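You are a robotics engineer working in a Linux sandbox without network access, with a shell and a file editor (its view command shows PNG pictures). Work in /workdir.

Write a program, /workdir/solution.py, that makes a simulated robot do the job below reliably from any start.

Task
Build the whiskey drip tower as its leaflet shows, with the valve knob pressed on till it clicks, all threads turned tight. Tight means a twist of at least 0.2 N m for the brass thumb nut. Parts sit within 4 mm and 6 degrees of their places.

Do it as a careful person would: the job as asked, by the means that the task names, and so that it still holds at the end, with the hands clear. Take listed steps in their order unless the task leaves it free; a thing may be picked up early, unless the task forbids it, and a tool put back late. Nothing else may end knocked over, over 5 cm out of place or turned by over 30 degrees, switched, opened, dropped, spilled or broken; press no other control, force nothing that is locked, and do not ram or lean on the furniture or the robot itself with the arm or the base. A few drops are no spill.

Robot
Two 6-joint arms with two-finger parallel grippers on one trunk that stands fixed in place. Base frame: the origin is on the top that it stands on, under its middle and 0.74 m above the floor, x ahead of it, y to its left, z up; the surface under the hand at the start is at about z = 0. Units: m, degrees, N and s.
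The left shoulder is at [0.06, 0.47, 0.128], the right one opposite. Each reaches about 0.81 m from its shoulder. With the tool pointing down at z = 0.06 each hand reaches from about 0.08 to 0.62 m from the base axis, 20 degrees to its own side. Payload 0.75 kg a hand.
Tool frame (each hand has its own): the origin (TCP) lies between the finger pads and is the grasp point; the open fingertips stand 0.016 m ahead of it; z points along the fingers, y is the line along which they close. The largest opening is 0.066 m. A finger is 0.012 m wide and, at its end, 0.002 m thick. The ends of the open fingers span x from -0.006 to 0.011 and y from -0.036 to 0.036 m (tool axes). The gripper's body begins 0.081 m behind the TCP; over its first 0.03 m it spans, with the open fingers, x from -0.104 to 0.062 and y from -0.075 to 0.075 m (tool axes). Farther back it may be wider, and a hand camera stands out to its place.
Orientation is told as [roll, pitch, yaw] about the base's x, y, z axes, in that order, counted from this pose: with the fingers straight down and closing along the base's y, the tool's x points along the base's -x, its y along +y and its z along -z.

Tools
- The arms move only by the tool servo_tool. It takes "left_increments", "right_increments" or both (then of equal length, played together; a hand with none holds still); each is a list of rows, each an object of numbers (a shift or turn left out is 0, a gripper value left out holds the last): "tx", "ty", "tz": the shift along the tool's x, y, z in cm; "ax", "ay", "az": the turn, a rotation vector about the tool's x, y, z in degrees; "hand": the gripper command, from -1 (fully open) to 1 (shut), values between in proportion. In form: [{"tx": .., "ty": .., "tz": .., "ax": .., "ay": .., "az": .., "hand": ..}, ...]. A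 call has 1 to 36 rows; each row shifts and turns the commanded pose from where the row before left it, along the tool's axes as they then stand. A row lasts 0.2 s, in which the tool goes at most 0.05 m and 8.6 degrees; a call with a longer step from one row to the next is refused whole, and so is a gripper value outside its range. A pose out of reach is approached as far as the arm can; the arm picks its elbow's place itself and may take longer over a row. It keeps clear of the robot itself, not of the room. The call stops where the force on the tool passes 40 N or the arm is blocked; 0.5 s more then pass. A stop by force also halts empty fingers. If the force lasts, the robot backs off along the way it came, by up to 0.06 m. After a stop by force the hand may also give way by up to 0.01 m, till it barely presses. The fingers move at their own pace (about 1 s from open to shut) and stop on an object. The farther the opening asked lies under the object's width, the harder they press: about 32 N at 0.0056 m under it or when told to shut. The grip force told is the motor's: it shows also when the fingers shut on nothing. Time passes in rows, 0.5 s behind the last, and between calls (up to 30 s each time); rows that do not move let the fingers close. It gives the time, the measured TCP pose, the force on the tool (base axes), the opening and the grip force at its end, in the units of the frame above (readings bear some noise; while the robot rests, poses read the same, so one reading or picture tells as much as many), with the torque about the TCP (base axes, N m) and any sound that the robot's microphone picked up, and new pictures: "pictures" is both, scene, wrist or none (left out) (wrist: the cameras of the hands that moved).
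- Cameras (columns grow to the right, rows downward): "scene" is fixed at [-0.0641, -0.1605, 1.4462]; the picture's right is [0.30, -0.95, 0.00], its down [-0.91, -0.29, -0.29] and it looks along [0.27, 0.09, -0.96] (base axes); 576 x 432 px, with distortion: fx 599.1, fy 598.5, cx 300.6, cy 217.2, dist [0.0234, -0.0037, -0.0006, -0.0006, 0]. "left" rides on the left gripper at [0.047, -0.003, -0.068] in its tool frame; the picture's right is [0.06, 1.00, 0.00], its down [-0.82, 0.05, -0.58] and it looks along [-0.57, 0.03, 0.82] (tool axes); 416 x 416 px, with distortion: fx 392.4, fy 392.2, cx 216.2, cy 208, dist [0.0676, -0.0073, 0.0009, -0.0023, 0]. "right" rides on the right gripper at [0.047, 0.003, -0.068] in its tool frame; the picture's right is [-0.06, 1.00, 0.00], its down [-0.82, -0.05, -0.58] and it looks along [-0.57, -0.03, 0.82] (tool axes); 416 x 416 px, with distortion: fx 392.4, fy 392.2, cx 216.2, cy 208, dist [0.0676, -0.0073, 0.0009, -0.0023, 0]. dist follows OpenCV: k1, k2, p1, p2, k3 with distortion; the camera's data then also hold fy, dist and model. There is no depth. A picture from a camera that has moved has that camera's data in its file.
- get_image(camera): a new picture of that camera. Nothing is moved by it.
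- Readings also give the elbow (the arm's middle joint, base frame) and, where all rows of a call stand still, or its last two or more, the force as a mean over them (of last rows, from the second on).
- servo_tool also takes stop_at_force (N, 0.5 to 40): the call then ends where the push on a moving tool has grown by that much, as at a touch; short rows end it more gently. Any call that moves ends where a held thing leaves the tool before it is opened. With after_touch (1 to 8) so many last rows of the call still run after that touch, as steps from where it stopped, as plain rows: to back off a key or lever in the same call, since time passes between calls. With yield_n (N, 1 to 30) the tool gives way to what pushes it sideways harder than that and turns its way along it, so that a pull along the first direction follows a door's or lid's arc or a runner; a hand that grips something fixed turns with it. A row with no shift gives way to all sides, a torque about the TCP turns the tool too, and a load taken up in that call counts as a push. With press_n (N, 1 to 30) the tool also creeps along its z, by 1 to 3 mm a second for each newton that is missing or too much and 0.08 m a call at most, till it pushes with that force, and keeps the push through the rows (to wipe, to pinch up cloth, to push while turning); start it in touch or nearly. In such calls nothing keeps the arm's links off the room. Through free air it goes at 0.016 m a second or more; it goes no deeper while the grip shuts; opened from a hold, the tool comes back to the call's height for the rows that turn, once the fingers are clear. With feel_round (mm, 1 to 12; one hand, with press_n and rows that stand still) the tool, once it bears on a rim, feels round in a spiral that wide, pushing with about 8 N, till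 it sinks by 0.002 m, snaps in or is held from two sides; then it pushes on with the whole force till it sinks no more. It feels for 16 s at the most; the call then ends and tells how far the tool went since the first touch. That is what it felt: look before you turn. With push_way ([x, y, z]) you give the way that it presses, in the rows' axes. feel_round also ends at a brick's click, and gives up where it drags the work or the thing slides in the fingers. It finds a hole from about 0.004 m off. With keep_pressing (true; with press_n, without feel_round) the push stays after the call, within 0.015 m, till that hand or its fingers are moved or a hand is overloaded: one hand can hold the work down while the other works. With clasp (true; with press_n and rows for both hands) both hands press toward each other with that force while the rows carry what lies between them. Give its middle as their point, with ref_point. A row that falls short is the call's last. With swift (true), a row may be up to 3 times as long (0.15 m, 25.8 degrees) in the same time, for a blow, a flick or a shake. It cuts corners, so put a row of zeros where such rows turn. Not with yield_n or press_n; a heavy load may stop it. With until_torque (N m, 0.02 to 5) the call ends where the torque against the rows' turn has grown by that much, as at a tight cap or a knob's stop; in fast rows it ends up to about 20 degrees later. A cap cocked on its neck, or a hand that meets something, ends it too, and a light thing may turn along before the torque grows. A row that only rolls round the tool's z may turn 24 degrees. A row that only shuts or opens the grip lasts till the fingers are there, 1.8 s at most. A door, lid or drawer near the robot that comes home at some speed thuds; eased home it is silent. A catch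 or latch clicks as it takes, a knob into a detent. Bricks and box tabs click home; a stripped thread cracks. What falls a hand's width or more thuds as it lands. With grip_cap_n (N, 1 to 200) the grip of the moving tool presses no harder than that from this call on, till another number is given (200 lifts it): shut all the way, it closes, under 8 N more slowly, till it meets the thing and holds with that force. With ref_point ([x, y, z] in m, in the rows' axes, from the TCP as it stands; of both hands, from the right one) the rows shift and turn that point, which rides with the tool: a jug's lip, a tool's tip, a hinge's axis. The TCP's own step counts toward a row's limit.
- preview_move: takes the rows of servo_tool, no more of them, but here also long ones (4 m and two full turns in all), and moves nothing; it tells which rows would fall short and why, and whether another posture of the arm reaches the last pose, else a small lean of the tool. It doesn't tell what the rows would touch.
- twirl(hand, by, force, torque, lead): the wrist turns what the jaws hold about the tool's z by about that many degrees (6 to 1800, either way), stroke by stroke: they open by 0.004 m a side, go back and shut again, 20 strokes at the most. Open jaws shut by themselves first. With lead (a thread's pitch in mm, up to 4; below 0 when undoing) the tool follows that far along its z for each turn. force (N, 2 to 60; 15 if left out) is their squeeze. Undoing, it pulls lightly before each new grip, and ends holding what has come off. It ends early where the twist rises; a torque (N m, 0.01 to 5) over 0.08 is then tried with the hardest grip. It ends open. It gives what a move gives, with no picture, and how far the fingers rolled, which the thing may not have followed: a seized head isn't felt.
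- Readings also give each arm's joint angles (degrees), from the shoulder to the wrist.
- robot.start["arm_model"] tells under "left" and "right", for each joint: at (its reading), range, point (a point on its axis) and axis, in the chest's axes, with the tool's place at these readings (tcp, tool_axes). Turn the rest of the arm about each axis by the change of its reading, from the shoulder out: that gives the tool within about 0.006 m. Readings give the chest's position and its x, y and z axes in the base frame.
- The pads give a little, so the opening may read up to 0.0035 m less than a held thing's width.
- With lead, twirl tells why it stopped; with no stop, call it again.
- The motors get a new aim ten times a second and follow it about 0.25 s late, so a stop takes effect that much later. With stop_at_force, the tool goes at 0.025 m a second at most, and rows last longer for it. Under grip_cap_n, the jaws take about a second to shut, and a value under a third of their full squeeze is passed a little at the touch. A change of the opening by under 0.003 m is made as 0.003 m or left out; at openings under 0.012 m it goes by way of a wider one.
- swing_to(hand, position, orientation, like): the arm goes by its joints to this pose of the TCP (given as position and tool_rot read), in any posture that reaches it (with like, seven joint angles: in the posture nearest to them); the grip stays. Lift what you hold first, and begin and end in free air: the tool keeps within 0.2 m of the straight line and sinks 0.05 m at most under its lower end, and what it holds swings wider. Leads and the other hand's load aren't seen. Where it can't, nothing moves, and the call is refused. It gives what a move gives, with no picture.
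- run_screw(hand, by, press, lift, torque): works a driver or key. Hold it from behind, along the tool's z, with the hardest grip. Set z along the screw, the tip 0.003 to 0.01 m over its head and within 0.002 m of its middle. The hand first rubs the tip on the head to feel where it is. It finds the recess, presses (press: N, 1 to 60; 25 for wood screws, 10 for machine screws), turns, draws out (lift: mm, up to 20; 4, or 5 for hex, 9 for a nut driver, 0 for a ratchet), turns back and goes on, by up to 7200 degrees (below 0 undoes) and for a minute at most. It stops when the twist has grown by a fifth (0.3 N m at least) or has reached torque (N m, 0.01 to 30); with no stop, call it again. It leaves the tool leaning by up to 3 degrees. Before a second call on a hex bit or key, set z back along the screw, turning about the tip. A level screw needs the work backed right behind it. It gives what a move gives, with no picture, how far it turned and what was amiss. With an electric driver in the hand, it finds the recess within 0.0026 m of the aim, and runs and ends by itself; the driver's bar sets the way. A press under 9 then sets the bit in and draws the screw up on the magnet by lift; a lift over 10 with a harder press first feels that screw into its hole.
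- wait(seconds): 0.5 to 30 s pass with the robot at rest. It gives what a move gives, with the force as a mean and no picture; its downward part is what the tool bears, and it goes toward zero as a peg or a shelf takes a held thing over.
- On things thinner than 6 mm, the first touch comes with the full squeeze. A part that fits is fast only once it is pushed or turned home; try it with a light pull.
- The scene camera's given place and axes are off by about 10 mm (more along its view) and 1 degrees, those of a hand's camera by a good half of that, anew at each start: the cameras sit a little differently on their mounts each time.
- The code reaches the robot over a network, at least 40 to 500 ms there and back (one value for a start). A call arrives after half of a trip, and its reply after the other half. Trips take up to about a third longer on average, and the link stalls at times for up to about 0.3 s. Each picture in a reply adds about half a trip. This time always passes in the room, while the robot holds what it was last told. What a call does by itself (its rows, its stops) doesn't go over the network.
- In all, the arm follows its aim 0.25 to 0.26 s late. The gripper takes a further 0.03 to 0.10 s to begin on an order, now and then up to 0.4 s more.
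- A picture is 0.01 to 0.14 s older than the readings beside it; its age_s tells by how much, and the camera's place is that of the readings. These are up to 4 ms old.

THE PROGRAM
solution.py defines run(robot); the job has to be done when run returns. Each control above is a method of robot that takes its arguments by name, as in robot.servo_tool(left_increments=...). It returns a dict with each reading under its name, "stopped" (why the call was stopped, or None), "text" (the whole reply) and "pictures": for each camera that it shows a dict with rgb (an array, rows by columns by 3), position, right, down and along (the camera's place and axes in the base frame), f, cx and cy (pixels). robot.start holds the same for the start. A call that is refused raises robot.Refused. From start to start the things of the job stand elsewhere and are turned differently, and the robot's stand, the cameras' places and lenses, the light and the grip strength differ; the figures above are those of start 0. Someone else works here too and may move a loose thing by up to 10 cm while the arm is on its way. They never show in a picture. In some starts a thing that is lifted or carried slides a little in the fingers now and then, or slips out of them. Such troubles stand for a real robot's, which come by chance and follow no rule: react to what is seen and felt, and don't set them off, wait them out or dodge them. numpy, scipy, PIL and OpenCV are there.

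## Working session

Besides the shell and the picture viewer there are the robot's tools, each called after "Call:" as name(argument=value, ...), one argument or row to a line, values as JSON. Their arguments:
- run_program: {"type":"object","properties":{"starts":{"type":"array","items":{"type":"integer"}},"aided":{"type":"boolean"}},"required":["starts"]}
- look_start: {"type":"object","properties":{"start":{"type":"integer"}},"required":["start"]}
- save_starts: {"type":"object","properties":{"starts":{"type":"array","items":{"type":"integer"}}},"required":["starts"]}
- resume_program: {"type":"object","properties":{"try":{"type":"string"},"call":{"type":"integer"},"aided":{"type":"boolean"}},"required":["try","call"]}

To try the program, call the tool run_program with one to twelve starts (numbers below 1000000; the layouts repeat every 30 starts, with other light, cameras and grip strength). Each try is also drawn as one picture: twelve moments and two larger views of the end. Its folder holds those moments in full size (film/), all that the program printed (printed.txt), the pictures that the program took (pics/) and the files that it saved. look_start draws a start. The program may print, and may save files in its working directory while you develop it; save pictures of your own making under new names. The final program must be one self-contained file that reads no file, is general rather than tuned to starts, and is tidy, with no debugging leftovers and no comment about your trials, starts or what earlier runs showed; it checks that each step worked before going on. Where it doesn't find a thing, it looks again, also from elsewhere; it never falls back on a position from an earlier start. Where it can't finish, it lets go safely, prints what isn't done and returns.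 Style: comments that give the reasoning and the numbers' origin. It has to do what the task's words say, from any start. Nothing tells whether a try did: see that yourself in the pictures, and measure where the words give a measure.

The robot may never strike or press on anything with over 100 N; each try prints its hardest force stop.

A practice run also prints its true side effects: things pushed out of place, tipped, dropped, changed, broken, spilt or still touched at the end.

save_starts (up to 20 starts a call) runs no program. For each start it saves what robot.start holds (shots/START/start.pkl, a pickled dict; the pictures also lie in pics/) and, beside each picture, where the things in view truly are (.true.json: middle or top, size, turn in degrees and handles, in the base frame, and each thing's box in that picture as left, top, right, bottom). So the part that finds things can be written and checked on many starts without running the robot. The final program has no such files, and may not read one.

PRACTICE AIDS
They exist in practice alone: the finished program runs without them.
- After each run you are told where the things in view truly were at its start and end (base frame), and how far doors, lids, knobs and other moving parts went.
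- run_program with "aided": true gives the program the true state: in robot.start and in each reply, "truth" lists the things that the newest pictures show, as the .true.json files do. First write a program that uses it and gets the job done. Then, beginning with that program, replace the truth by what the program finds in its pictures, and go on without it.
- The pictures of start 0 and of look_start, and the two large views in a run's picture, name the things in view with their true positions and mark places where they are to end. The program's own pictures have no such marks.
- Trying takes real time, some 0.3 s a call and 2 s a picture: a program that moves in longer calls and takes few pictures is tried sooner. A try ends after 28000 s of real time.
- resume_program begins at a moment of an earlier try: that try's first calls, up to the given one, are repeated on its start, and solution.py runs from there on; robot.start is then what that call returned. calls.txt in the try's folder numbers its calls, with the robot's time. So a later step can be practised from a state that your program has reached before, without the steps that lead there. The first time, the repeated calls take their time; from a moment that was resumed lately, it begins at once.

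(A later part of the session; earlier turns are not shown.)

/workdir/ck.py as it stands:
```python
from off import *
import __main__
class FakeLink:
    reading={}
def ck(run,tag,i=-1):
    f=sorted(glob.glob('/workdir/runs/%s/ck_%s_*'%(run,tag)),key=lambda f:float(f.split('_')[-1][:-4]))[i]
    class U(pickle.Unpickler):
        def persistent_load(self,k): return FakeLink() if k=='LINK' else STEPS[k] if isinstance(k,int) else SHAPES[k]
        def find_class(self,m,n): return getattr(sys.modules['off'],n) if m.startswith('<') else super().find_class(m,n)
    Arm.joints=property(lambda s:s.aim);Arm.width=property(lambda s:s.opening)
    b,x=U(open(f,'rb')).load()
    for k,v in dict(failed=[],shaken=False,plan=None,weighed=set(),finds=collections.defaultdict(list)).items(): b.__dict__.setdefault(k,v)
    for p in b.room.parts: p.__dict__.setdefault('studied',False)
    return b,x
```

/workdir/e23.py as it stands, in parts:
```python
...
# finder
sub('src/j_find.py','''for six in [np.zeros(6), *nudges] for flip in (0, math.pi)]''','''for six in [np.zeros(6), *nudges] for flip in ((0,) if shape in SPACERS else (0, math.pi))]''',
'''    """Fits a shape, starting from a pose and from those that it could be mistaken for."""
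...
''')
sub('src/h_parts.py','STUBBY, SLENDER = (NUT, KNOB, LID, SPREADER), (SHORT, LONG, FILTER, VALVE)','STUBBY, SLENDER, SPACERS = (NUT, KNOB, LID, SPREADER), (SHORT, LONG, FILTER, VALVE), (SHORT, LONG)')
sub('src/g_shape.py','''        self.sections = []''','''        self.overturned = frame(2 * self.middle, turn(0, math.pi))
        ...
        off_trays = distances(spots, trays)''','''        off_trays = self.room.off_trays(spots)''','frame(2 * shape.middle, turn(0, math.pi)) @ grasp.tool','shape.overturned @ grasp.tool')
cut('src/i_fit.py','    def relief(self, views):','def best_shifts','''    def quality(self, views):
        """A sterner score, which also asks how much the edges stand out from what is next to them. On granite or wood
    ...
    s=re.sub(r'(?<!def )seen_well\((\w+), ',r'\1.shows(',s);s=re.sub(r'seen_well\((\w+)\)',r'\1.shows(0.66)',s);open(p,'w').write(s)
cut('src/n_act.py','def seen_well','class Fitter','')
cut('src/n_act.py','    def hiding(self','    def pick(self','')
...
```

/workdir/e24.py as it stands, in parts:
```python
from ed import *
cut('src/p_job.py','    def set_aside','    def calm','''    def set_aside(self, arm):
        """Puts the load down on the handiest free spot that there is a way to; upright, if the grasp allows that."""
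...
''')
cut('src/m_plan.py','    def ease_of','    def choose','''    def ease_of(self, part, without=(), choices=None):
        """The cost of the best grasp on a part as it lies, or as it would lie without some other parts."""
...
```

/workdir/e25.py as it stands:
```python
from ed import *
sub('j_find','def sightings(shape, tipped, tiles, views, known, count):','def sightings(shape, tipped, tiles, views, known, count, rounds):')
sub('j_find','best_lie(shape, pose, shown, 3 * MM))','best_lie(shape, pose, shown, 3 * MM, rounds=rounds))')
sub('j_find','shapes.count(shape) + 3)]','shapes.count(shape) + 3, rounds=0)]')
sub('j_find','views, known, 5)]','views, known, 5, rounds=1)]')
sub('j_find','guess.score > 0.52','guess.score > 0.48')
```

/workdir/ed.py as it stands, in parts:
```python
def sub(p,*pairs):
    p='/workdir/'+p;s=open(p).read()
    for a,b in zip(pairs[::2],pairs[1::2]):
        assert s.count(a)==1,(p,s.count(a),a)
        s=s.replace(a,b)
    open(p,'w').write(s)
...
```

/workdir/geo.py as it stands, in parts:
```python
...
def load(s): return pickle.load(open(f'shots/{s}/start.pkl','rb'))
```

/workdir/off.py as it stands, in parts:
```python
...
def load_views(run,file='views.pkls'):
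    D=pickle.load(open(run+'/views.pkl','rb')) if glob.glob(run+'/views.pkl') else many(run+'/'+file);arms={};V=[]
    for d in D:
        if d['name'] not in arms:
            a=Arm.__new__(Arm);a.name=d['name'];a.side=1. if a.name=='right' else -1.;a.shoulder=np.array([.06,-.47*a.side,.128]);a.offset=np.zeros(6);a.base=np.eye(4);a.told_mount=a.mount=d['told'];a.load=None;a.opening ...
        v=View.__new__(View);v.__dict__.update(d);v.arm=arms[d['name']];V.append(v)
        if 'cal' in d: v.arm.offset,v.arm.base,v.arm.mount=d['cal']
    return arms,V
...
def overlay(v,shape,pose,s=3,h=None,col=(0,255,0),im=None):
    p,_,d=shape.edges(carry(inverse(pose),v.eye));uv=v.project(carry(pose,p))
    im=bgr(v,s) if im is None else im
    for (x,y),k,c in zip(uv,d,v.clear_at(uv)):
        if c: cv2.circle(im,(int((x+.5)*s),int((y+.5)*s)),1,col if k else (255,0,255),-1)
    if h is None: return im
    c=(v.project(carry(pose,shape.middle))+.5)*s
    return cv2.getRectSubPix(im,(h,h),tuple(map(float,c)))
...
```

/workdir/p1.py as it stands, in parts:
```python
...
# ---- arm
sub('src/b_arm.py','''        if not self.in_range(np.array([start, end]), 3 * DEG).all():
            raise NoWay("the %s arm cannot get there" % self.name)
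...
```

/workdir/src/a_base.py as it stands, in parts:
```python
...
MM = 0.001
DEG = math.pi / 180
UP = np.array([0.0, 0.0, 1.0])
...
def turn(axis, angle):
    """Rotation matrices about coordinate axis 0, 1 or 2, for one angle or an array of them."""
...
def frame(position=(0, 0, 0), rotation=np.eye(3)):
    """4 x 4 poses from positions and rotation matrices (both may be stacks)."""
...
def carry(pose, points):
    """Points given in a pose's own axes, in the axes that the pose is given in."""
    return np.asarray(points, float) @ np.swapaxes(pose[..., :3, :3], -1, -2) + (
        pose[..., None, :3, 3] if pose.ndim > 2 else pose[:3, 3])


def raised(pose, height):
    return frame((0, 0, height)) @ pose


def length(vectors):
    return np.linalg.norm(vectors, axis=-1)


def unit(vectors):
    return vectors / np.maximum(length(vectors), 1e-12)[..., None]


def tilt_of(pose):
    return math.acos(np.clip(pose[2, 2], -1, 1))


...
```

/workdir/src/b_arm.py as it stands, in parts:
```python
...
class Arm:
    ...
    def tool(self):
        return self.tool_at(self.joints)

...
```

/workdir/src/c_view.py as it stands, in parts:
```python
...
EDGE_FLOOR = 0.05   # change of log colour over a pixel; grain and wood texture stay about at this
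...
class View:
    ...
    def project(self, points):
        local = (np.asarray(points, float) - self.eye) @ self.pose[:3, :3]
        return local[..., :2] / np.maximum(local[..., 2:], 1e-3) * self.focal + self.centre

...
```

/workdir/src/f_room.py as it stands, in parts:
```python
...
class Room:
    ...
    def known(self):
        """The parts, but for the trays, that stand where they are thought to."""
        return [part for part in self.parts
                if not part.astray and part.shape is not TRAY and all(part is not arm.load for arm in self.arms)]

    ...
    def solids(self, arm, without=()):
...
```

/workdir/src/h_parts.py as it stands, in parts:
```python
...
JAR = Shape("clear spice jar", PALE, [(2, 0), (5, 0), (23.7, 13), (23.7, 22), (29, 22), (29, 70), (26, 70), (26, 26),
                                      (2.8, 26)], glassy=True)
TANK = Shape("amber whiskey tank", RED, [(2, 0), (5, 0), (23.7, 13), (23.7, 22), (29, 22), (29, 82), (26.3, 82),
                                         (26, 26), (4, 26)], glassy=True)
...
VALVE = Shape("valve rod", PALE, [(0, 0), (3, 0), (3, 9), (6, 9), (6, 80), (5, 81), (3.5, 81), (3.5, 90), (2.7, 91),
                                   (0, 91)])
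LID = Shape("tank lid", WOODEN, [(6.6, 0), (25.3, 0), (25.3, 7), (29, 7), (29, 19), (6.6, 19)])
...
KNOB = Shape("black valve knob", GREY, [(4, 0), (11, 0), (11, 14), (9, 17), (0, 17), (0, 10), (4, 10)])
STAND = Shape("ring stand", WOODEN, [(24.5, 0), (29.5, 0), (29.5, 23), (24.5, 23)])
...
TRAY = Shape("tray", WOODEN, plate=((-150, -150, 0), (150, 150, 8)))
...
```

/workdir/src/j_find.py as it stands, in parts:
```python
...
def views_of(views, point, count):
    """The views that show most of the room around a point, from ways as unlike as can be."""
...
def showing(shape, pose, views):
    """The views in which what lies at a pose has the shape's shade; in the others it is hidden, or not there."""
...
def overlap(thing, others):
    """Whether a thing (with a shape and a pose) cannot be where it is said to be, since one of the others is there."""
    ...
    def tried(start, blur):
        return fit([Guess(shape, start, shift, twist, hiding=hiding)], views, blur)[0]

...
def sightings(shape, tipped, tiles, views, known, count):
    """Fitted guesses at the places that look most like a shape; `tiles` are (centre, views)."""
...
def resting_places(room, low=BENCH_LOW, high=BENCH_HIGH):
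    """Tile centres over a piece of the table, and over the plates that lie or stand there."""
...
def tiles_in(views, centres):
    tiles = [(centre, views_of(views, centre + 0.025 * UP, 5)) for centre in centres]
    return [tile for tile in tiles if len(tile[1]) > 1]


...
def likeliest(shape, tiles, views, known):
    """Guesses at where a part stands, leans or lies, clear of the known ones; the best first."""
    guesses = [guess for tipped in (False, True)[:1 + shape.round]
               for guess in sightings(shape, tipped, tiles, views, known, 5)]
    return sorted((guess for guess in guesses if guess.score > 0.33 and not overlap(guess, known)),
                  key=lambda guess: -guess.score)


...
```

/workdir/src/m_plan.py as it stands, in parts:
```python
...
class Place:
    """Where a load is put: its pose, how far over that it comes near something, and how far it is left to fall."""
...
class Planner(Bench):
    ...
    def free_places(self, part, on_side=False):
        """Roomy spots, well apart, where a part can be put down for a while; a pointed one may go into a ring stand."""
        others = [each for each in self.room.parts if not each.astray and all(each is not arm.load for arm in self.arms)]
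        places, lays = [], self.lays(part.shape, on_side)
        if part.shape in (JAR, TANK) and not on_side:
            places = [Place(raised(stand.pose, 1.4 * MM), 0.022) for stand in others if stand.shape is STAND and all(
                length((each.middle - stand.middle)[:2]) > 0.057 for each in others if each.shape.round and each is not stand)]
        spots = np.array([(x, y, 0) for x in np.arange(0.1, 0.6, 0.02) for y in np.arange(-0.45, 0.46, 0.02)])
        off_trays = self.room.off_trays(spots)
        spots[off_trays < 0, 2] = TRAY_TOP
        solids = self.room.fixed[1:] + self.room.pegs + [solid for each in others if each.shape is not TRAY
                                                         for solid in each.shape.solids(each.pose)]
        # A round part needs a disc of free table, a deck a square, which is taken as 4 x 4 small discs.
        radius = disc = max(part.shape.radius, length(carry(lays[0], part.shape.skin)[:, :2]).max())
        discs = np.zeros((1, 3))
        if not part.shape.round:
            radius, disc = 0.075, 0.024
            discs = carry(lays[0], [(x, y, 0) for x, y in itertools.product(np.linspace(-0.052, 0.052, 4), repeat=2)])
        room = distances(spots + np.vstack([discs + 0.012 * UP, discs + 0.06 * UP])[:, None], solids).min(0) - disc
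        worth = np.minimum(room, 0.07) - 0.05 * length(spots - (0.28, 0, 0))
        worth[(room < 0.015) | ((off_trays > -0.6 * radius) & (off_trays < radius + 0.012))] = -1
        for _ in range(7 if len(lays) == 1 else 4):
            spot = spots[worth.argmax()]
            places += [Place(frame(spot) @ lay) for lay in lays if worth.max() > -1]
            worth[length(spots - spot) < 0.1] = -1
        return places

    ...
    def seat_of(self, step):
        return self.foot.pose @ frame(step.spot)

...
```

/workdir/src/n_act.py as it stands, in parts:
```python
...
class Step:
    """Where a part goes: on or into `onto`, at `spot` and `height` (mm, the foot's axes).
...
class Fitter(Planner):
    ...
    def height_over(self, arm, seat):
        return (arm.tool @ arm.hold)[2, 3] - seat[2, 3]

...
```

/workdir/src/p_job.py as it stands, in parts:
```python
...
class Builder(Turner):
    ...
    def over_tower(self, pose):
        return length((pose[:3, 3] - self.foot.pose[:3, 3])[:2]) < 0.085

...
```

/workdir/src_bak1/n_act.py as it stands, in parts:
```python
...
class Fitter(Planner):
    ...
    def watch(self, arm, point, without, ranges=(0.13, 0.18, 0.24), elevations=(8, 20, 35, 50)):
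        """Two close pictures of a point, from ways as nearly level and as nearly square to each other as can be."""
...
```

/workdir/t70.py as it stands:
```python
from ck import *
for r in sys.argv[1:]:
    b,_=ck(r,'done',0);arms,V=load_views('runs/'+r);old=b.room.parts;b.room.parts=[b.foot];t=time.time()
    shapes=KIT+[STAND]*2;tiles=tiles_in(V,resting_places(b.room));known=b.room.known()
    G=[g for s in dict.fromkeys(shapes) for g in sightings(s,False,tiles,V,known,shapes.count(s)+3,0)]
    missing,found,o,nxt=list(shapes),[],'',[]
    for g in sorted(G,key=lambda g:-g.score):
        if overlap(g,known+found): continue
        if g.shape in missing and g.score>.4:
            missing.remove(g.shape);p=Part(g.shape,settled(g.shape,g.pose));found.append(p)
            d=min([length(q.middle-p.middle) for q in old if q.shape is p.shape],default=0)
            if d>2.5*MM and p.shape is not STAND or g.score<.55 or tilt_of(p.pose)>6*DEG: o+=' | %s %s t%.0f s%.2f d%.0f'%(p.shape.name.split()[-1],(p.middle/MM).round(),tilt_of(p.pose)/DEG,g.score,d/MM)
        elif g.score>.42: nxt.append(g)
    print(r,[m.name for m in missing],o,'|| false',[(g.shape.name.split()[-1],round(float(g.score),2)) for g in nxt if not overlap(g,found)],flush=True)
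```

```bash
cd /workdir && cat src/f_room.py src/g_shape.py
```

```text
# ---------------------------------------------------------------- keeping clear

def drum(pose, radius, bottom, top):
    """An obstacle: a cylinder along the z of `pose`."""
    return pose @ frame((0, 0, (bottom + top) / 2)), (radius, 0.0, (top - bottom) / 2)


def block(pose, low, high):
    """An obstacle: a box between two corners given in the axes of `pose`."""
    low, high = np.array(low, float), np.array(high, float)
    return pose @ frame((low + high) / 2), tuple((high - low) / 2)


def distances(points, solids):
    """How far each point is outside the nearest of the solids."""
    points = points.astype(np.float32)
    nearest = np.full(points.shape[:-1], 1.0, np.float32)
    flat = points.reshape(-1, 3)
    low, high = flat.min(0) - 0.08, flat.max(0) + 0.08
    for pose, half in solids:
        extent = abs(pose[:3, :3]) @ (half[0], half[1] or half[0], half[2])
        if (pose[:3, 3] + extent < low).any() or (pose[:3, 3] - extent > high).any():
            continue
        x, y, z = abs(pose[:3, :3].T.astype(np.float32) @ (flat - pose[:3, 3].astype(np.float32)).T)
        over = [x - half[0], y - half[1]] if half[1] else [np.sqrt(x * x + y * y) - half[0]]
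        over.append(z - half[2])
        outside = np.sqrt(sum(np.maximum(side, 0) ** 2 for side in over))
        np.minimum(nearest, (outside + np.minimum(np.maximum.reduce(over), 0)).reshape(nearest.shape), out=nearest)
    return nearest


# Balls (x, y, z, radius in mm, tool axes) that cover the gripper, as measured in pictures of it.
# A finger's y counts from its pad.
FINGER_BALLS = np.array([(side * x, y, z, radius) for side in (-1, 1) for x, y, z, radius in (
    (3.5, 1.5, 15, 2), (5, 3, 9, 3), (7.5, 4.5, 1, 4.5), (8.5, 7, -9, 7), (9, 11, -21, 9),
    (12, 15, -35, 12), (13, 16, -49, 12), (7, 15, -64, 12))]) * MM
BODY_BALLS = np.array(
    [(x, y, -86, 16) for x in (-14, 6) for y in (-62, -44, -26, -9, 9, 26, 44, 62)]         # the rail
    + [(-27, 0, -90, 18), (25, 0, -86, 15), (50, 0, -76, 12), (50, 0, -88, 13)]             # plate, camera
    + [(x, y, z, 17) for x in (-101, -78) for y in (-11, 11) for z in (-106, -124)]         # the block opposite
    + [(-52, 0, -112, 20), (-15, 0, -115, 31), (0, 0, -150, 36), (0, 0, -195, 42)]) * MM    # motor and wrist
ARM_RADIUS = 0.04
MARGINS = (0.022, 0.011, 0.006, 0.003)      # how far a way through free air keeps from things, if it can


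def hand_balls(opening):
    one = FINGER_BALLS + (0, opening / 2, 0, 0)
    return np.vstack([one, one * (1, -1, 1, 1), BODY_BALLS])


def arm_balls(arm, joints, opening, load_balls=None):
    """Centres (poses x balls x 3) and radii of the balls that cover an arm and what it holds."""
    elbow, wrist, _ = arm.chain(joints + arm.offset)
    balls = hand_balls(opening) if load_balls is None else np.vstack([hand_balls(opening), load_balls])
    links = [elbow + share * (wrist - elbow) for share in np.linspace(0, 0.85, 6)]
    # The upper arm runs straight out and only then bends toward the elbow.
    upper = (turn(2, arm.side * joints[:, 0]) @ turn(1, joints[:, 1]))[..., 2]
    links += [arm.shoulder + reach * upper for reach in (0.16, 0.23, 0.3)]
    centres = np.concatenate([carry(arm.tool_at(joints), balls[:, :3]), np.stack(links, 1)], 1)
    return centres, np.r_[balls[:, 3], [ARM_RADIUS] * 5, 0.035, 0.045, 0.05, 0.055]


def arm_solids(arm, joints):
    """An arm as an obstacle to the other one, and to its sight."""
    elbow, wrist, _ = arm.chain(joints + arm.offset)
    tool, pad = arm.tool_at(joints), arm.opening / 2
    fingers = [block(tool @ turn_pose(side), (-x, pad + inner, back), (x, pad + outer, front))
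               for side in (0, math.pi) for x, inner, outer, back, front in
               np.array([(9, 0, 6, 4, 17), (14, 0, 14, -18, 4), (24, 3, 27, -72, -18)]) * MM]
    return fingers + [block(tool, (-0.03, -0.077, -0.097), (0.03, 0.077, -0.07)),
                      block(tool, (0, -0.012, -0.1), (0.064, 0.012, -0.066)),
                      block(tool, (-0.118, -0.028, -0.14), (0, 0.028, -0.09)), drum(tool, 0.045, -0.24, -0.09),
                      drum(frame(elbow, upright_to(wrist - elbow)), ARM_RADIUS, -0.04, FOREARM)]


class Room:
    """All that an arm must not touch, and ways around it."""

    def __init__(self, arms):
        self.arms = arms
        self.parts = []
        here = np.eye(4)
        # The table, the walls that close in on it, the camera mast, and the room that the robot keeps around the
        # arms' bases (as preview_move tells).
        self.fixed = [block(here, (-1, -1, -1), (2, 1, 0)), block(here, (0.69, -1, -1), (2, 1, 2)),
                      block(here, (-1, 0.62, -1), (2, 2, 2)), block(here, (-1, -2, -1), (2, -0.58, 2)),
                      drum(here, 0.055, 0, 0.03), drum(here, 0.035, 0, 2)]
        self.fixed += [drum(frame(arm.shoulder * (1, 1, 0)), radius, 0, top)
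                       for arm in arms for radius, top in ((0.113, 0.086), (0.075, 0.16))]
        self.pegs = []      # what the decks and spacers come on
        self.unseen = []    # stand-ins for things that have not been looked at yet
        self.bumps = []     # (arm, posture) where something unknown was met

    def known(self):
        """The parts, but for the trays, that stand where they are thought to."""
        return [part for part in self.parts
                if not part.astray and part.shape is not TRAY and all(part is not arm.load for arm in self.arms)]

    def off_trays(self, points):
        """How far points are from being over a tray; below zero if they are."""
        return distances(points, [block(part.pose, TRAY.plate[0] - UP, TRAY.plate[1] + UP)
                                  for part in self.parts if part.shape is TRAY])

    def solids(self, arm, without=()):
        solids = self.fixed + self.pegs
        for part in self.parts:
            if part not in without and all(part is not each.load for each in self.arms):
                solids = solids + part.shape.solids(part.pose)
        for other in self.arms:
            if other is not arm:
                solids = solids + arm_solids(other, other.joints)
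                if other.load and other.load not in without:
                    solids = solids + other.load.shape.solids(other.tool @ other.hold)
        return solids

    def ball_gaps(self, arm, joints, opening=None, load_balls=None, without=()):
        """How far each ball of an arm is from anything, for a stack of postures; -1 where a joint is out of range."""
        joints = np.asarray(joints, float)
        flat = joints.reshape(-1, 6)
        opening = arm.opening if opening is None else opening
        gaps = np.full((len(flat), len(arm_balls(arm, np.zeros((1, 6)), opening, load_balls)[1])), -1.0)
        usable = np.flatnonzero(arm.in_range(flat, 4 * DEG))
        solids = self.solids(arm, without) + self.unseen
        for first in range(0, len(usable), 400):
            some = usable[first:first + 400]
            centres, radii = arm_balls(arm, flat[some], opening, load_balls)
            gaps[some] = distances(centres, solids) - radii
        return gaps.reshape(joints.shape[:-1] + gaps.shape[-1:])

    def gaps(self, arm, joints, **options):
        return self.ball_gaps(arm, joints, **options).min(-1)

    def crowding(self, arm, joints, opening, without=()):
        """A cost for working in each of a stack of postures: near 0 in the open, infinite where it cannot be done."""
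        gaps = self.ball_gaps(arm, joints, opening, without=without)
        # The fingertips are placed to a millimetre or so; the rest of the hand and the arm are known less well.
        needed = np.full(gaps.shape[-1], 12 * MM)
        balls = hand_balls(opening)
        needed[:len(balls)] = 1 * MM + 0.025 * length(balls[:, ::2][:, :2] - (0, 0.016))
        ease = np.maximum(gaps / needed, -2)
        spare = np.minimum(joints - JOINT_LOW, JOINT_HIGH - joints)
        cost = np.exp(0.7 * (1 - ease)).max(-1) + 0.1 * np.exp(0.7 * (1 - ease)).sum(-1)
        cost = cost + np.exp(-np.maximum(spare, 0) / (7 * DEG)).sum(-1) + 12 * np.maximum(1 - ease.min(-1), 0)
        # A load that sits 2 degrees askew in the hand moves the wrist by about 8 mm, so that much reach is kept in hand.
        cost = cost + 2.5 * np.exp((length(arm.chain(joints)[1] - arm.shoulder) - FULL_REACH) / (8 * MM))
        # The balls err on the large side, so a slight overlap is dear but not ruled out.
        return np.where((gaps > 0.5 * needed - 2 * MM).all(-1) & arm.in_range(joints), cost, np.inf)

    def route(self, arm, start, goal, margin):
        """Corners of a free way in joint space: the shortest through a handful of lifted postures."""
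        load_balls = arm.load.shape.balls(arm.hold) if arm.load else None
        ends = arm.tool_at(np.array([start, goal]))
        end_gaps = np.maximum(self.gaps(arm, [start, goal], load_balls=load_balls), -0.012)

        def free(joints):
            # Next to its ends a way may pass as near to things as the ends themselves do; a narrow one, all along.
            away = length(arm.tool_at(joints)[:, None, :3, 3] - ends[:, :3, 3])
            needed = np.minimum(margin, (end_gaps - 1 * MM + min(12 * margin - 0.03, 0.15) * away).min(1))
            for bumped, posture in self.bumps:
                needed[(bumped is arm) & (abs(joints - posture)[:, :5].max(1) < 4 * DEG)] = np.inf
            return self.gaps(arm, joints, load_balls=load_balls) >= needed

        lifted = [raised(end @ frame((0, 0, -back)), up) for end in ends
                  for back in (0, 0.05, 0.11) for up in (0, 0.03, 0.06, 0.11, 0.18, 0.26) if back or up]
        lifted += [frame(up * UP - back * unit(end[:3, 2] * (1, 1, 0))) @ end for end in ends
                   for back in (0.05, 0.11) for up in (0.01, 0.03, 0.06, 0.11)]
        nodes = arm.joints_for(np.array(lifted))
        chance = np.random.default_rng(0)
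        blocked, passed = set(), set()
        nodes = np.vstack([start, goal, nodes[arm.in_range(nodes) & free(np.nan_to_num(nodes))]])
        for _ in range(4):
            tips = arm.tool_at(nodes)[:, :3, 3]
            # Going along low down counts for more, since things there may have been moved unseen.
            low = np.clip(1.2 - np.minimum(tips[:, None, 2], tips[:, 2]) / 0.15, 0, 1)
            cost = (length(tips[:, None] - tips) + 3 * low * length(tips[:, None, :2] - tips[:, :2])
                    + 0.15 * abs(nodes[:, None] - nodes).max(-1) + 0.03)
            for _ in range(120):
                for i, j in blocked:
                    cost[i, j] = cost[j, i] = 0
                _, before = csgraph.dijkstra(cost, indices=0, return_predecessors=True)
                if before[1] < 0:
                    break
                way = [1]
                while way[0]:
                    way.insert(0, before[way[0]])
                for i, j in zip(way, way[1:]):
                    if (i, j) not in passed:
                        count = 3 + int(max(length(tips[i] - tips[j]) / max(0.7 * margin, 0.006),
                                            abs(nodes[i] - nodes[j]).max() / (2.5 * DEG)))
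                        if not free(np.linspace(nodes[i], nodes[j], count)[1:-1]).all():
                            blocked.add((i, j))
                            break
                        passed.add((i, j))
                else:
                    return nodes[way[1:]]
            extra = start + chance.random((60, 1)) * (goal - start) + chance.normal(size=(60, 6)) * 0.45
            extra = extra[arm.in_range(extra)]
            nodes = np.vstack([nodes, extra[free(extra)][:14]])
        return None

    def travel(self, arm, goal, margins=MARGINS):
        """Takes an arm through free air to a posture; a narrow way is taken slowly, with a stop at each corner."""
        for margin in margins:
            corners = self.route(arm, arm.joints, goal, margin)
            if corners is not None:
                break
        else:
            raise NoWay("no free way for the %s arm" % arm.name)
        say('      travel', arm.name, len(corners), margin) if margin < 0.02 else 0 #D
        for leg in corners[:, None] if arm.load or margin < 0.02 else [corners]:
            path = np.vstack([arm.joints, arm.paced(leg, min(1.4 * margin + 0.005, 0.03))])
            try:
                arm.follow(path[1:])
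            except Stopped as stop:
                if arm.load and not arm.holding:
                    raise
                reached = length(path - arm.joints).argmin()
                self.bumps.append((arm, path[min(reached + 1, len(path) - 1)]))
                arm.follow(arm.paced(path[reached::-1][:4], 0.015))
                raise NoWay(str(stop))

    def viewpoints(self, arm, target, ranges, elevations, margin=0.018, without=(), width=0.015):
        """Free postures whose camera has `target` in its middle and in plain sight; and their ways of looking."""
        heading, elevation, roll, distance = (grid.ravel() for grid in np.meshgrid(
            np.arange(0, 360, 20) * DEG, np.array(elevations) * DEG, np.arange(0, 360, 45) * DEG, ranges))
        axes = turn(2, heading) @ turn(1, math.pi / 2 + elevation) @ turn(2, roll)
        eyes = target - axes[..., 2] * distance[:, None]
        joints = arm.joints_for(frame(eyes, axes) @ inverse(arm.mount))
        good = np.flatnonzero(arm.in_range(joints) & (abs(joints[:, 3]) < 100 * DEG))
        if len(good):
            share = np.linspace(0.1, 0.85, 14)[:, None, None]
            sight = distances(eyes[good] + share * (target - eyes[good]), self.solids(arm, without))
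            good = good[(sight > width * share[..., 0]).all(0)]
        if len(good):
            good = good[self.gaps(arm, joints[good]) > margin]
        return joints[good], axes[good, :, 2]


# ---------------------------------------------------------------- the shapes of the parts

class Shape:
    """A part's form in its own axes (origin in the middle of its underside), given in millimetres.

    `turned` lists (x, y, outline) of round pieces; an outline is a closed loop of (radius, height) that
    runs outward along the underside, up the outside and back. `plate` is (low corner, high corner) of a
    flat piece, and `bores` lists (x, y, radius) of the holes through it. `shade` gives the least and the
    greatest (brightness, redness, yellowness) that it shows, in log colours counted from those of the table.
    """

    GRAIN = 0.25 * MM

    def __init__(self, name, shade, outline=None, turned=(), plate=None, bores=(), glassy=False):
        self.name, self.shade, self.glassy = name, np.array(shade), glassy
        self.turned = [(np.array([x, y, 0]) * MM, np.array(loop, float) * MM)
                       for x, y, loop in ([(0, 0, outline)] if outline else turned)]
        self.plate = None if plate is None else np.array(plate, float) * MM
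        self.bores = np.array(bores, float).reshape(-1, 3) * MM
        self.round = plate is None
        self.height = max([loop[:, 1].max() for _, loop in self.turned] + ([] if self.round else [self.plate[1, 2]]))
        self.radius = self.turned[0][1][:, 0].max() if self.round else length(self.plate[1, :2])
        self.middle = np.array([0, 0, self.height / 2])
        self.overturned = frame(2 * self.middle, turn(0, math.pi))
        self.sections = []
        for _, loop in self.turned:
            section = np.zeros((loop.max(0) / self.GRAIN + 3).astype(int)[::-1], np.uint8)
            self.sections.append(cv2.fillPoly(section, [np.round(loop / self.GRAIN).astype(np.int32)], 1) > 0)
        self.creases = self.find_creases()

    def find_creases(self):
        """Points, directions and outward normals along all sharp edges."""
        found = []

        def circle(centre, radius, height, outward):
            angle = np.linspace(0, 2 * math.pi, int(np.clip(radius / (0.5 * MM), 14, 48)), endpoint=False)
            ray = np.c_[np.cos(angle), np.sin(angle), 0 * angle]
            found.append((centre + radius * ray + height * UP, np.cross(UP, ray), outward[0] * ray + outward[1] * UP))

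        for centre, loop in self.turned:
            ways = unit(np.roll(loop, -1, 0) - loop)
            for (radius, height), way in zip(loop, unit(ways + np.roll(ways, 1, 0))):
                if radius > 0:
                    circle(centre, radius, height, (way[1], -way[0]))
        if not self.round:
            for level, side in zip(self.plate[:, 2], (-0.7, 0.7)):
                for x, y, radius in self.bores:
                    circle(np.array([x, y, 0]), radius, level, (-0.7, side))
                corners = np.array([(self.plate[i, 0], self.plate[j, 1], level)
                                    for i, j in ((0, 0), (1, 0), (1, 1), (0, 1))])
                for start, end in zip(corners, np.roll(corners, -1, 0)):
                    way = np.tile(unit(end - start), (24, 1))
                    found.append((np.linspace(start, end, 26)[1:-1], way, 0.7 * np.cross(way, UP) + side * UP))
        return [np.vstack(column) for column in zip(*found)]

    def bands(self):
        """(centre, radius, bottom, top) of stacked cylinders that enclose the round pieces."""
        bands = []
        for centre, loop in self.turned:
            for start, end in zip(loop, np.roll(loop, -1, 0)):
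                if end[1] > start[1]:
                    marks = np.linspace(start, end, 2 + int(abs(end[0] - start[0]) / (6 * MM)))
                    bands += [(centre, max(a[0], b[0]), a[1], b[1]) for a, b in zip(marks, marks[1:])]
        return bands

    def widest(self):
        """The radius and the middle of the widest piece."""
        _, radius, bottom, top = max(self.bands, key=lambda band: (band[1], band[3] - band[2]))
        return radius, (bottom + top) / 2 * UP

    def solids(self, pose):
        return [drum(pose @ frame(centre), *size) for centre, *size in self.bands] + (
            [] if self.round else [block(pose, *self.plate)])

    def skin(self):
        """Points all over the outside, about a centimetre apart."""
        if not self.round:
            x, y = np.meshgrid(*(np.linspace(low, high, 12) for low, high in self.plate.T[:2]))
            return np.c_[x.ravel(), y.ravel(), np.full(x.size, self.plate[:, 2].mean())]
        return np.array([(radius * math.cos(angle), radius * math.sin(angle), height)
                         for _, radius, bottom, top in self.bands
                         for height in np.linspace(bottom, top, 2 + int((top - bottom) / 0.016))
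                         for angle in np.linspace(0, 2 * math.pi, 4 + int(radius / 0.004), endpoint=False)])

    @property
    def core(self):
        return self.middle + 0.7 * (self.skin - self.middle)

    def balls(self, pose):
        return np.c_[carry(pose, self.skin), np.full(len(self.skin), 2 * MM)]

    def contains(self, points):
        inside = np.zeros(points.shape[:-1], bool)
        for (centre, _), section in zip(self.turned, self.sections):
            radius = np.hypot(points[..., 0] - centre[0], points[..., 1] - centre[1])
            inside |= section[np.clip(np.round(points[..., 2] / self.GRAIN), -1, section.shape[0] - 1).astype(int),
                              np.minimum(np.round(radius / self.GRAIN), section.shape[1] - 1).astype(int)]
        if not self.round:
            solid = ((points > self.plate[0]) & (points < self.plate[1])).all(-1)
            for x, y, radius in self.bores:
                solid &= np.hypot(points[..., 0] - x, points[..., 1] - y) > radius
            inside |= solid
        return inside

    def edges(self, eye):
        """Points and directions of the creases and outlines seen from `eye`, and which are seen directly."""
        found = [self.creases]
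        for centre, loop in self.turned:
            to_eye = eye - centre
            for start, end in zip(loop, np.roll(loop, -1, 0)):
                run = end - start
                if run[1] < 2.5 * MM:
                    continue
                # A wall's outline lies where its normal is square to the line of sight.
                cosine = (start[0] + run[0] / run[1] * (to_eye[2] - start[1])) / (length(to_eye[:2]) + 1e-9)
                if abs(cosine) > 0.98:
                    continue
                count = int(np.clip(length(run) / (3.5 * MM), 2, 70))
                along = start + (np.arange(count)[:, None] + 0.5) / count * run
                for angle in math.atan2(to_eye[1], to_eye[0]) + np.array([-1, 1]) * math.acos(cosine):
                    ray = np.array([math.cos(angle), math.sin(angle), 0])
                    way = np.tile(unit(run[0] * ray + run[1] * UP), (count, 1))
                    found.append((centre + along[:, :1] * ray + along[:, 1:] * UP, way, np.tile(ray, (count, 1))))
        points, ways, outward = (np.vstack(column) for column in zip(*found))
        steps = np.arange(0.5, min(2 * self.radius + self.height, 0.09) / MM, 1.8)[:, None, None] * MM
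        direct = ~self.contains(points + 0.6 * MM * outward + steps * unit(eye - points)).any(0)
        shown = direct | self.glassy
        return points[shown], ways[shown], direct[shown]


class Part:
    def __init__(self, shape, pose):
        self.shape, self.pose = shape, pose
        self.fitted = False     # whether it is in its place in the tower
        self.astray = False     # whether it has left the place where it was last known
        self.studied = False    # whether its way of lying has been made sure of from two sides

    @property
    def middle(self):
        return carry(self.pose, self.shape.middle)
```

```bash
cd /workdir && pkill -f t70.py; sed -i "s/'j_find'/'src\/j_find.py'/" e25.py && PYTHONPATH=. python3 e25.py && export OMP_NUM_THREADS=1 && (python3 t70.py $(ls runs | grep -E '^(046|049)_') > o1.txt 2>&1 &) ; (OMP_NUM_THREADS=1 python3 t70.py $(ls runs | grep -E '^(047|041)_') > o2.txt 2>&1 &) ; cat src/[a-y]_*.py | grep -v '#D$' | awk 'length>120 {print length": "$0}'; sleep 500; cat o1.txt o2.txt
```

```text
123:         """Goes on from the last arrival, which is about the first of the poses, with its trim or with one for each row."""
121:         # A load that sits 2 degrees askew in the hand moves the wrist by about 8 mm, so that much reach is kept in hand.
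122:     return [(bore + bevel, 0), (outer, 0), (outer, height), (bore + bevel, height), (bore, height - bevel), (bore, bevel)]
123:     merit = np.log(0.08 + ndimage.gaussian_filter1d(peaks / (peaks + 4 * EDGE_FLOOR ** 2), 2.4, axis=1)).astype(np.float32)
124:     rotations = np.concatenate([turn(2, np.linspace(0, 2 * math.pi, 1 + int(arm * math.sin(tilt) / 0.0013), endpoint=False))
121:         ahead, *pixels = (view.project(points @ facing + middles) for points in (edges + MM * ways, edges, inner, outer))
124:         other = max((tried(other.pose, (2, 1.2, 0.8)) for other in sorted(others, key=merit)[-6:]), key=merit, default=best)
121:         others = [each for each in self.room.parts if not each.astray and all(each is not arm.load for arm in self.arms)]
127:                 length((each.middle - stand.middle)[:2]) > 0.057 for each in others if each.shape.round and each is not stand)]
122:         """The tool's pose with a part at `pose`; about a round part it is turned so that it stands about as in `near`."""
123:             others = self.watch(other, point + 0.008 * UP, [load], (0.16, 0.2, 0.25) if load.shape.round else (0.22, 0.28))
123:             goals = [frame(0.04 * unit(way)) @ tool for way in (-tool[:3, 2], UP, UP - tool[:3, 2], back, back + 0.3 * UP)]
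124:          + [Step(TANK, DECK, (0, 0), 208, [208 + COLLAR / MM], clear=230), Step(VALVE, TANK, (0, 0), 223, [232], clear=290),
121:         """After a trouble: takes both hands away, and puts down what is still held, unless it is kept for another go."""
122:                 if self.over_tower(arm.tool @ arm.hold) and self.height_over(arm, self.seat_of(step)) < step.clear + 0.01:
046_start114 []  | knob [ 549. -306.   11.] t18 s0.73 d0 || false []
046_start115 []  | nut [125. 173.   8.] t9 s0.82 d1 | holder [ 494. -270.   53.] t0 s0.47 d0 || false []
046_start116 []  | knob [ 528. -341.   17.] t6 s0.84 d0 | flask [ 218. -244.   39.] t11 s0.68 d0 || false []
046_start117 []  | knob [ 611. -377.    9.] t8 s0.77 d0 | nut [344. 488.  10.] t10 s0.69 d2 | nut [241. 390.   9.] t6 s0.60 d1 || false [('spacer', 0.54), ('holder', 0.42)]
046_start118 []  | spreader [ 550. -399.   13.] t12 s0.81 d0 || false []
046_start119 []  | nut [ 80. 321.   7.] t7 s0.72 d2 | nut [302. 536.  10.] t6 s0.70 d2 | lid [ 416. -424.   13.] t8 s0.68 d0 | holder [ 490. -265.   54.] t0 s0.52 d0 || false []
046_start123 []  | knob [ 291. -362.   17.] t7 s0.79 d0 | nut [231. 261.   8.] t7 s0.76 d1 | basket [ 555. -345.   33.] t14 s0.76 d0 | lid [ 423. -496.   11.] t9 s0.73 d0 | stand [ 390. -274.   20.] t0 s0.55 d1 || false [('filter', 0.59)]
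046_start124 ['ring stand']  | basket [ 564. -294.   31.] t11 s0.67 d0 | nut [638. 272.   7.] t10 s0.61 d258 || false [('filter', 0.59)]
046_start134 []  | knob [ 523. -195.   17.] t8 s0.83 d0 | spreader [ 536. -431.   14.] t12 s0.81 d0 | nut [320. 425.  13.] t8 s0.79 d0 || false []
046_start135 []  | nut [ 43. 327.  11.] t17 s0.81 d0 | filter [ 558. -246.   42.] t15 s0.69 d0 | nut [325. 424.  14.] t6 s0.68 d0 || false []
046_start136 []  | holder [ 493. -267.   54.] t0 s0.53 d0 || false [('filter', 0.58)]
046_start142 []  | spreader [ 169. -383.   12.] t10 s0.80 d0 | filter [ 501. -282.   43.] t17 s0.77 d0 || false []
041_start101 []  | nut [196. 339.   6.] t0 s0.70 d5 || false [('filter', 0.62)]
041_start102 []  | knob [ 502. -400.   17.] t9 s0.87 d0 | nut [134. 276.   9.] t8 s0.84 d1 | nut [215. 318.   7.] t8 s0.68 d90 | basket [ 338. -481.   30.] t0 s0.67 d3 || false [('filter', 0.54), ('spacer', 0.48)]
041_start104 []  | knob [ 523. -194.   16.] t6 s0.86 d0 | nut [322. 424.  13.] t7 s0.75 d2 | spreader [ 536. -431.   13.] t12 s0.72 d0 | jar [ 420. -478.   37.] t8 s0.51 d5 || false [('spacer', 0.5), ('spreader', 0.49), ('holder', 0.46)]
041_start105 []  | nut [ 44. 327.  11.] t14 s0.83 d0 | filter [ 558. -246.   43.] t15 s0.77 d0 || false []
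041_start106 []  || false [('filter', 0.59), ('spreader', 0.45)]
041_start108 []  | knob [ 532. -242.   17.] t8 s0.84 d0 | filter [ 571. -388.   42.] t11 s0.79 d0 || false [('filter', 0.6)]
041_start109 []  | nut [ 80. 297.  11.] t15 s0.82 d1 | basket [ 233. -270.   33.] t17 s0.76 d0 | jar [ 333. -212.   43.] t0 s0.52 d0 | holder [ 494. -270.   53.] t0 s0.51 d0 || false [('spreader', 0.43)]
041_start110 ['clear spice jar']  | nut [239. 479.   8.] t14 s0.83 d1 | knob [ 503. -320.   17.] t9 s0.82 d0 || false [('holder', 0.47)]
041_start111 []  || false [('filter', 0.54)]
041_start112 []  | filter [ 501. -282.   43.] t17 s0.78 d1 | spreader [ 169. -383.   13.] t11 s0.73 d0 || false [('filter', 0.58)]
041_start113 []  | knob [ 544. -347.   13.] t30 s0.71 d1 || false [('filter', 0.59)]
```

```bash
cd /workdir && cat > e26.py <<'EOF'
from ed import *
sub('src/b_arm.py','"""Goes on from the last arrival, which is about the first of the poses, with its trim or with one for each row."""','"""Goes on from the last arrival, which is about the first pose, with its trim or with one for each row."""')
sub('src/f_room.py','# A load that sits 2 degrees askew in the hand moves the wrist by about 8 mm, so that much reach is kept in hand.','# A load that sits 2 degrees askew in the hand moves the wrist by about 8 mm, so that much reach is kept spare.')
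sub('src/h_parts.py','return [(bore + bevel, 0), (outer, 0), (outer, height), (bore + bevel, height), (bore, height - bevel), (bore, bevel)]','return [(bore + bevel, 0), (outer, 0), (outer, height), (bore + bevel, height), (bore, height - bevel),\n            (bore, bevel)]')
sub('src/i_fit.py','    merit = np.log(0.08 + ndimage.gaussian_filter1d(peaks / (peaks + 4 * EDGE_FLOOR ** 2), 2.4, axis=1)).astype(np.float32)\n','    peaks = ndimage.gaussian_filter1d(peaks / (peaks + 4 * EDGE_FLOOR ** 2), 2.4, axis=1)\n    merit = np.log(0.08 + peaks).astype(np.float32)\n')
sub('src/j_find.py','''    rotations = np.concatenate([turn(2, np.linspace(0, 2 * math.pi, 1 + int(arm * math.sin(tilt) / 0.0013), endpoint=False))
                                @ turn(1, tilt) for tilt in tilts])
''','''    counts = 1 + (arm * np.sin(tilts) / 0.0013).astype(int)
    rotations = np.concatenate([turn(2, np.arange(count) * 2 * math.pi / count) @ turn(1, tilt)
                                for tilt, count in zip(tilts, counts)])
''','''        ahead, *pixels = (view.project(points @ facing + middles) for points in (edges + MM * ways, edges, inner, outer))
''','''        ahead, *pixels = (view.project(points @ facing + middles)
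                          for points in (edges + MM * ways, edges, inner, outer))
''','''        other = max((tried(other.pose, (2, 1.2, 0.8)) for other in sorted(others, key=merit)[-6:]), key=merit, default=best)
''','''        others = [tried(other.pose, (2, 1.2, 0.8)) for other in sorted(others, key=merit)[-6:]]
        other = max(others, key=merit, default=best)
''')
sub('src/m_plan.py','''        others = [each for each in self.room.parts if not each.astray and all(each is not arm.load for arm in self.arms)]
        places, lays = [], self.lays(part.shape, on_side)
''','''        others, places, lays = self.room.known(), [], self.lays(part.shape, on_side)
''','''            places = [Place(raised(stand.pose, 1.4 * MM), 0.022) for stand in others if stand.shape is STAND and all(
                length((each.middle - stand.middle)[:2]) > 0.057 for each in others if each.shape.round and each is not stand)]
''','''            places = [Place(raised(stand.pose, 1.4 * MM), 0.022) for stand in others if stand.shape is STAND
                      and all(length((each.middle - stand.middle)[:2]) > 0.057
                              for each in others if each.shape.round and each is not stand)]
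''','''        solids = self.room.fixed[1:] + self.room.pegs + [solid for each in others if each.shape is not TRAY
                                                         for solid in each.shape.solids(each.pose)]
''','''        solids = [solid for each in others for solid in each.shape.solids(each.pose)]
        solids += self.room.fixed[1:] + self.room.pegs
''')
sub('src/n_act.py','''"""The tool's pose with a part at `pose`; about a round part it is turned so that it stands about as in `near`."""''','''"""The tool's pose with a part at `pose`; about a round part it is turned to stand about as in `near`."""''',
'''            others = self.watch(other, point + 0.008 * UP, [load], (0.16, 0.2, 0.25) if load.shape.round else (0.22, 0.28))
''','''            others = self.watch(other, point + 0.008 * UP, [load],
                                (0.16, 0.2, 0.25) if load.shape.round else (0.22, 0.28))
''','''            goals = [frame(0.04 * unit(way)) @ tool for way in (-tool[:3, 2], UP, UP - tool[:3, 2], back, back + 0.3 * UP)]
''','''            ways = (-tool[:3, 2], UP, UP - tool[:3, 2], back, back + 0.3 * UP)
            goals = [frame(0.04 * unit(way)) @ tool for way in ways]
''')
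sub('src/p_job.py','''clear=230), Step(VALVE, TANK, (0, 0), 223, [232], clear=290),
            Step(LID, TANK, (0, 0), 283, [314, 304, 290]), Step(KNOB''','''clear=230),
            Step(VALVE, TANK, (0, 0), 223, [232], clear=290), Step(LID, TANK, (0, 0), 283, [314, 304, 290]),
            Step(KNOB''','"""After a trouble: takes both hands away, and puts down what is still held, unless it is kept for another go."""','"""After a trouble: takes both hands away, and puts down what is held, unless it is kept for another go."""',
'''                if self.over_tower(arm.tool @ arm.hold) and self.height_over(arm, self.seat_of(step)) < step.clear + 0.01:
''','''                height = self.height_over(arm, self.seat_of(step))
                if self.over_tower(arm.tool @ arm.hold) and height < step.clear + 0.01:
''')
EOF
PYTHONPATH=. python3 e26.py; sleep 420; tail -n +13 o1.txt; tail -n +12 o2.txt; grep "found brass" runs/046_start124/log.txt | head -5
```

```text
049_start10 []  | spreader [ 220. -350.   12.] t9 s0.82 d0 | holder [ 493. -270.   54.] t0 s0.52 d0 || false []
049_start11 []  || false []
049_start12 []  | nut [135. 276.   7.] t8 s0.80 d0 | knob [ 503. -401.   17.] t7 s0.79 d0 | nut [215. 318.   7.] t10 s0.62 d0 || false [('filter', 0.54)]
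049_start14 []  | knob [ 523. -194.   16.] t7 s0.85 d0 | nut [320. 425.  13.] t7 s0.82 d0 | spreader [ 536. -431.   15.] t12 s0.77 d0 | jar [ 420. -473.   36.] t0 s0.49 d0 || false [('spreader', 0.52)]
049_start16 []  | holder [ 493. -267.   54.] t0 s0.52 d0 || false []
049_start18 []  | knob [ 532. -243.   17.] t9 s0.83 d0 | filter [ 570. -388.   43.] t11 s0.74 d0 | holder [ 496. -269.   55.] t0 s0.53 d0 || false [('filter', 0.55)]
049_start19 []  | nut [ 79. 297.   8.] t10 s0.80 d0 | basket [ 233. -270.   32.] t18 s0.79 d0 | jar [ 333. -211.   43.] t0 s0.53 d0 | holder [ 495. -270.   53.] t0 s0.53 d0 || false [('filter', 0.58), ('spreader', 0.43)]
049_start2 []  | spreader [ 219. -384.   12.] t11 s0.82 d0 | lid [ 437. -447.   14.] t10 s0.74 d0 | filter [ 556. -363.   42.] t14 s0.70 d0 || false [('filter', 0.63), ('filter', 0.58), ('filter', 0.56)]
049_start3 []  | knob [ 291. -363.   17.] t7 s0.79 d0 | nut [232. 260.   8.] t8 s0.73 d0 | basket [ 555. -345.   32.] t15 s0.70 d0 | stand [ 390. -274.   20.] t0 s0.54 d1 | holder [ 490. -274.   54.] t0 s0.51 d0 || false [('filter', 0.62)]
049_start4 ['ring stand']  | basket [ 562. -293.   30.] t13 s0.68 d0 | lid [ 354. -496.   11.] t9 s0.68 d0 | holder [ 485. -268.   54.] t0 s0.49 d0 || false []
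049_start5 []  | nut [352. 479.   8.] t14 s0.80 d1 || false [('filter', 0.57), ('spreader', 0.47)]
041_start96 ['amber whiskey tank']  | knob [ 669. -252.    9.] t8 s0.79 d0 | nut [192. 477.   7.] t6 s0.77 d0 | filter [ 556. -272.   43.] t18 s0.71 d0 | holder [ 492. -270.   54.] t0 s0.50 d0 || false [('filter', 0.59), ('filter', 0.43)]
047_start120 []  | nut [513. 498.   7.] t9 s0.83 d3 | nut [ 53. 166.   8.] t9 s0.81 d1 | flask [ 224. -375.   40.] t13 s0.68 d0 || false [('spreader', 0.47)]
047_start126 ['amber whiskey tank']  | knob [ 670. -253.   10.] t10 s0.83 d0 | spreader [ 288. -310.   16.] t0 s0.76 d11 | filter [ 556. -273.   45.] t18 s0.72 d0 | holder [ 492. -271.   55.] t0 s0.48 d0 || false [('filter', 0.54)]
047_start127 []  || false [('filter', 0.58), ('spacer', 0.46), ('spreader', 0.42)]
047_start128 ['ring stand']  | holder [ 489. -269.   54.] t0 s0.55 d0 || false []
047_start129 []  | lid [ 450. -434.   14.] t14 s0.70 d0 || false []
047_start132 []  | nut [322. 156.  15.] t6 s0.77 d1 | knob [ 503. -400.   17.] t8 s0.76 d0 | nut [134. 276.   9.] t15 s0.71 d0 | nut [215. 318.   8.] t9 s0.63 d3 | holder [ 493. -260.   54.] t0 s0.54 d0 | jar [ 448. -171.   42.] t0 s0.53 d0 || false [('filter', 0.51)]
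047_start140 ['clear spice jar']  | nut [240. 479.   7.] t10 s0.85 d1 | knob [ 503. -320.   16.] t8 s0.82 d0 | lid [ 653. -363.    9.] t0 s0.54 d0 || false [('knob', 0.48)]
047_start145 []  | knob [ 487. -103.   12.] t9 s0.63 d1 || false [('filter', 0.58), ('spacer', 0.51), ('jar', 0.42)]
047_start147 []  | nut [240. 389.   6.] t7 s0.61 d6 || false []
047_start148 []  | spreader [ 550. -399.   15.] t12 s0.77 d0 || false [('filter', 0.51)]
047_start154 ['ring stand']  | basket [ 563. -294.   31.] t11 s0.67 d0 || false []
   found brass thumb nut [131.27  59.21  -0.41] tilt 3 score 0.65
   found brass thumb nut [484.74  64.53  -0.79] tilt 3 score 0.62
   found brass thumb nut [343.62 403.43  18.48] tilt 81 score 0.51
   found brass thumb nut [389.29 435.55  21.47] tilt 92 score 0.45
   found brass thumb nut [382.98 455.9   12.04] tilt 97 score 0.50
```

```bash
cd /workdir && cat > t71.py <<'EOF'
from ck import *
ims=[]
for r,S in (('047_start126',TANK),('041_start96',TANK),('047_start140',JAR),('041_start110',JAR)):
    b,_=ck(r,'done',0);arms,V=load_views('runs/'+r);old=[p for p in b.room.parts if p.shape is S]
    print(r,[(p.middle/MM,tilt_of(p.pose)/DEG) for p in old])
    b.room.parts=[p for p in b.room.parts if p.shape is not S]
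    tiles=tiles_in(V,resting_places(b.room))
    for g in sightings(S,False,tiles,V,[b.foot],4,0): print('  standing',carry(g.pose,S.middle)/MM,round(tilt_of(g.pose)/DEG),round(g.score,2),overlap(g,b.room.known()))
    for g in likeliest(S,tiles,V,b.room.known())[:3]: print('  likely',carry(g.pose,S.middle)/MM,round(tilt_of(g.pose)/DEG),round(g.score,2))
    if old:
        near=views_of(V,old[0].middle,8);print('  shown',len(showing(S,old[0].pose,near)),len(near))
        ims.append(np.hstack([overlay(v,S,old[0].pose,2,300) for v in (near*3)[:5]]))
cv2.imwrite('v/a.png',np.vstack(ims))
EOF
OMP_NUM_THREADS=1 python3 t71.py
```

```text
047_start126 [(array([ 504.81, -335.88,   37.24]), 89.18188747654642)]
  standing [ 502.95 -329.72   44.83] 15 0.35 False
  standing [259.35 -57.57  36.47] 13 0.24 True
  standing [ 513.27 -359.05   51.1 ] 15 0.24 False
  standing [279.11 269.63  50.01] 15 0.31 True
  likely [ 504.81 -335.88   37.37] 89 0.63
  likely [ 504.8  -335.88   37.38] 89 0.58
  likely [ 502.95 -329.72   44.83] 15 0.35
  shown 7 7
041_start96 [(array([ 504.82, -335.48,   35.52]), 89.72716639006032)]
  standing [ 502.36 -328.66   50.79] 12 0.37 False
  standing [ 512.8  -348.47   52.03] 15 0.26 False
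  standing [259.67 -68.64  40.67] 12 0.23 True
  likely [ 504.9  -335.22   36.14] 89 0.59
  likely [ 504.84 -335.45   35.72] 90 0.59
  likely [ 502.36 -328.66   50.79] 12 0.37
  shown 7 7
047_start140 [(array([ 568.21, -245.95,   31.63]), 41.323764929589906)]
  standing [ 374.23 -398.84   29.54] 2 0.43 True
  standing [ 567.57 -245.82   35.58] 23 0.36 False
  standing [ 294.37 -483.94   22.81] 4 0.41 True
  standing [ 393.9  -267.89   35.55] 13 0.39 False
  likely [ 568.22 -245.94   31.59] 41 0.57
  likely [ 568.23 -245.91   31.53] 41 0.51
  likely [ 393.9  -267.89   35.55] 13 0.39
  shown 8 8
041_start110 [(array([ 567.92, -246.19,   31.91]), 41.44270837733709)]
  standing [ 373.79 -399.51   38.59] 1 0.36 True
  standing [ 567.3  -246.11   33.03] 20 0.35 False
  standing [ 292.77 -481.47   22.45] 2 0.4 True
  standing [ 395.34 -268.79   39.31] 14 0.37 False
  likely [ 567.92 -246.2    31.9 ] 41 0.59
  likely [ 567.92 -246.2    31.91] 41 0.51
  likely [ 567.99 -246.2    31.68] 42 0.48
  shown 8 8
```

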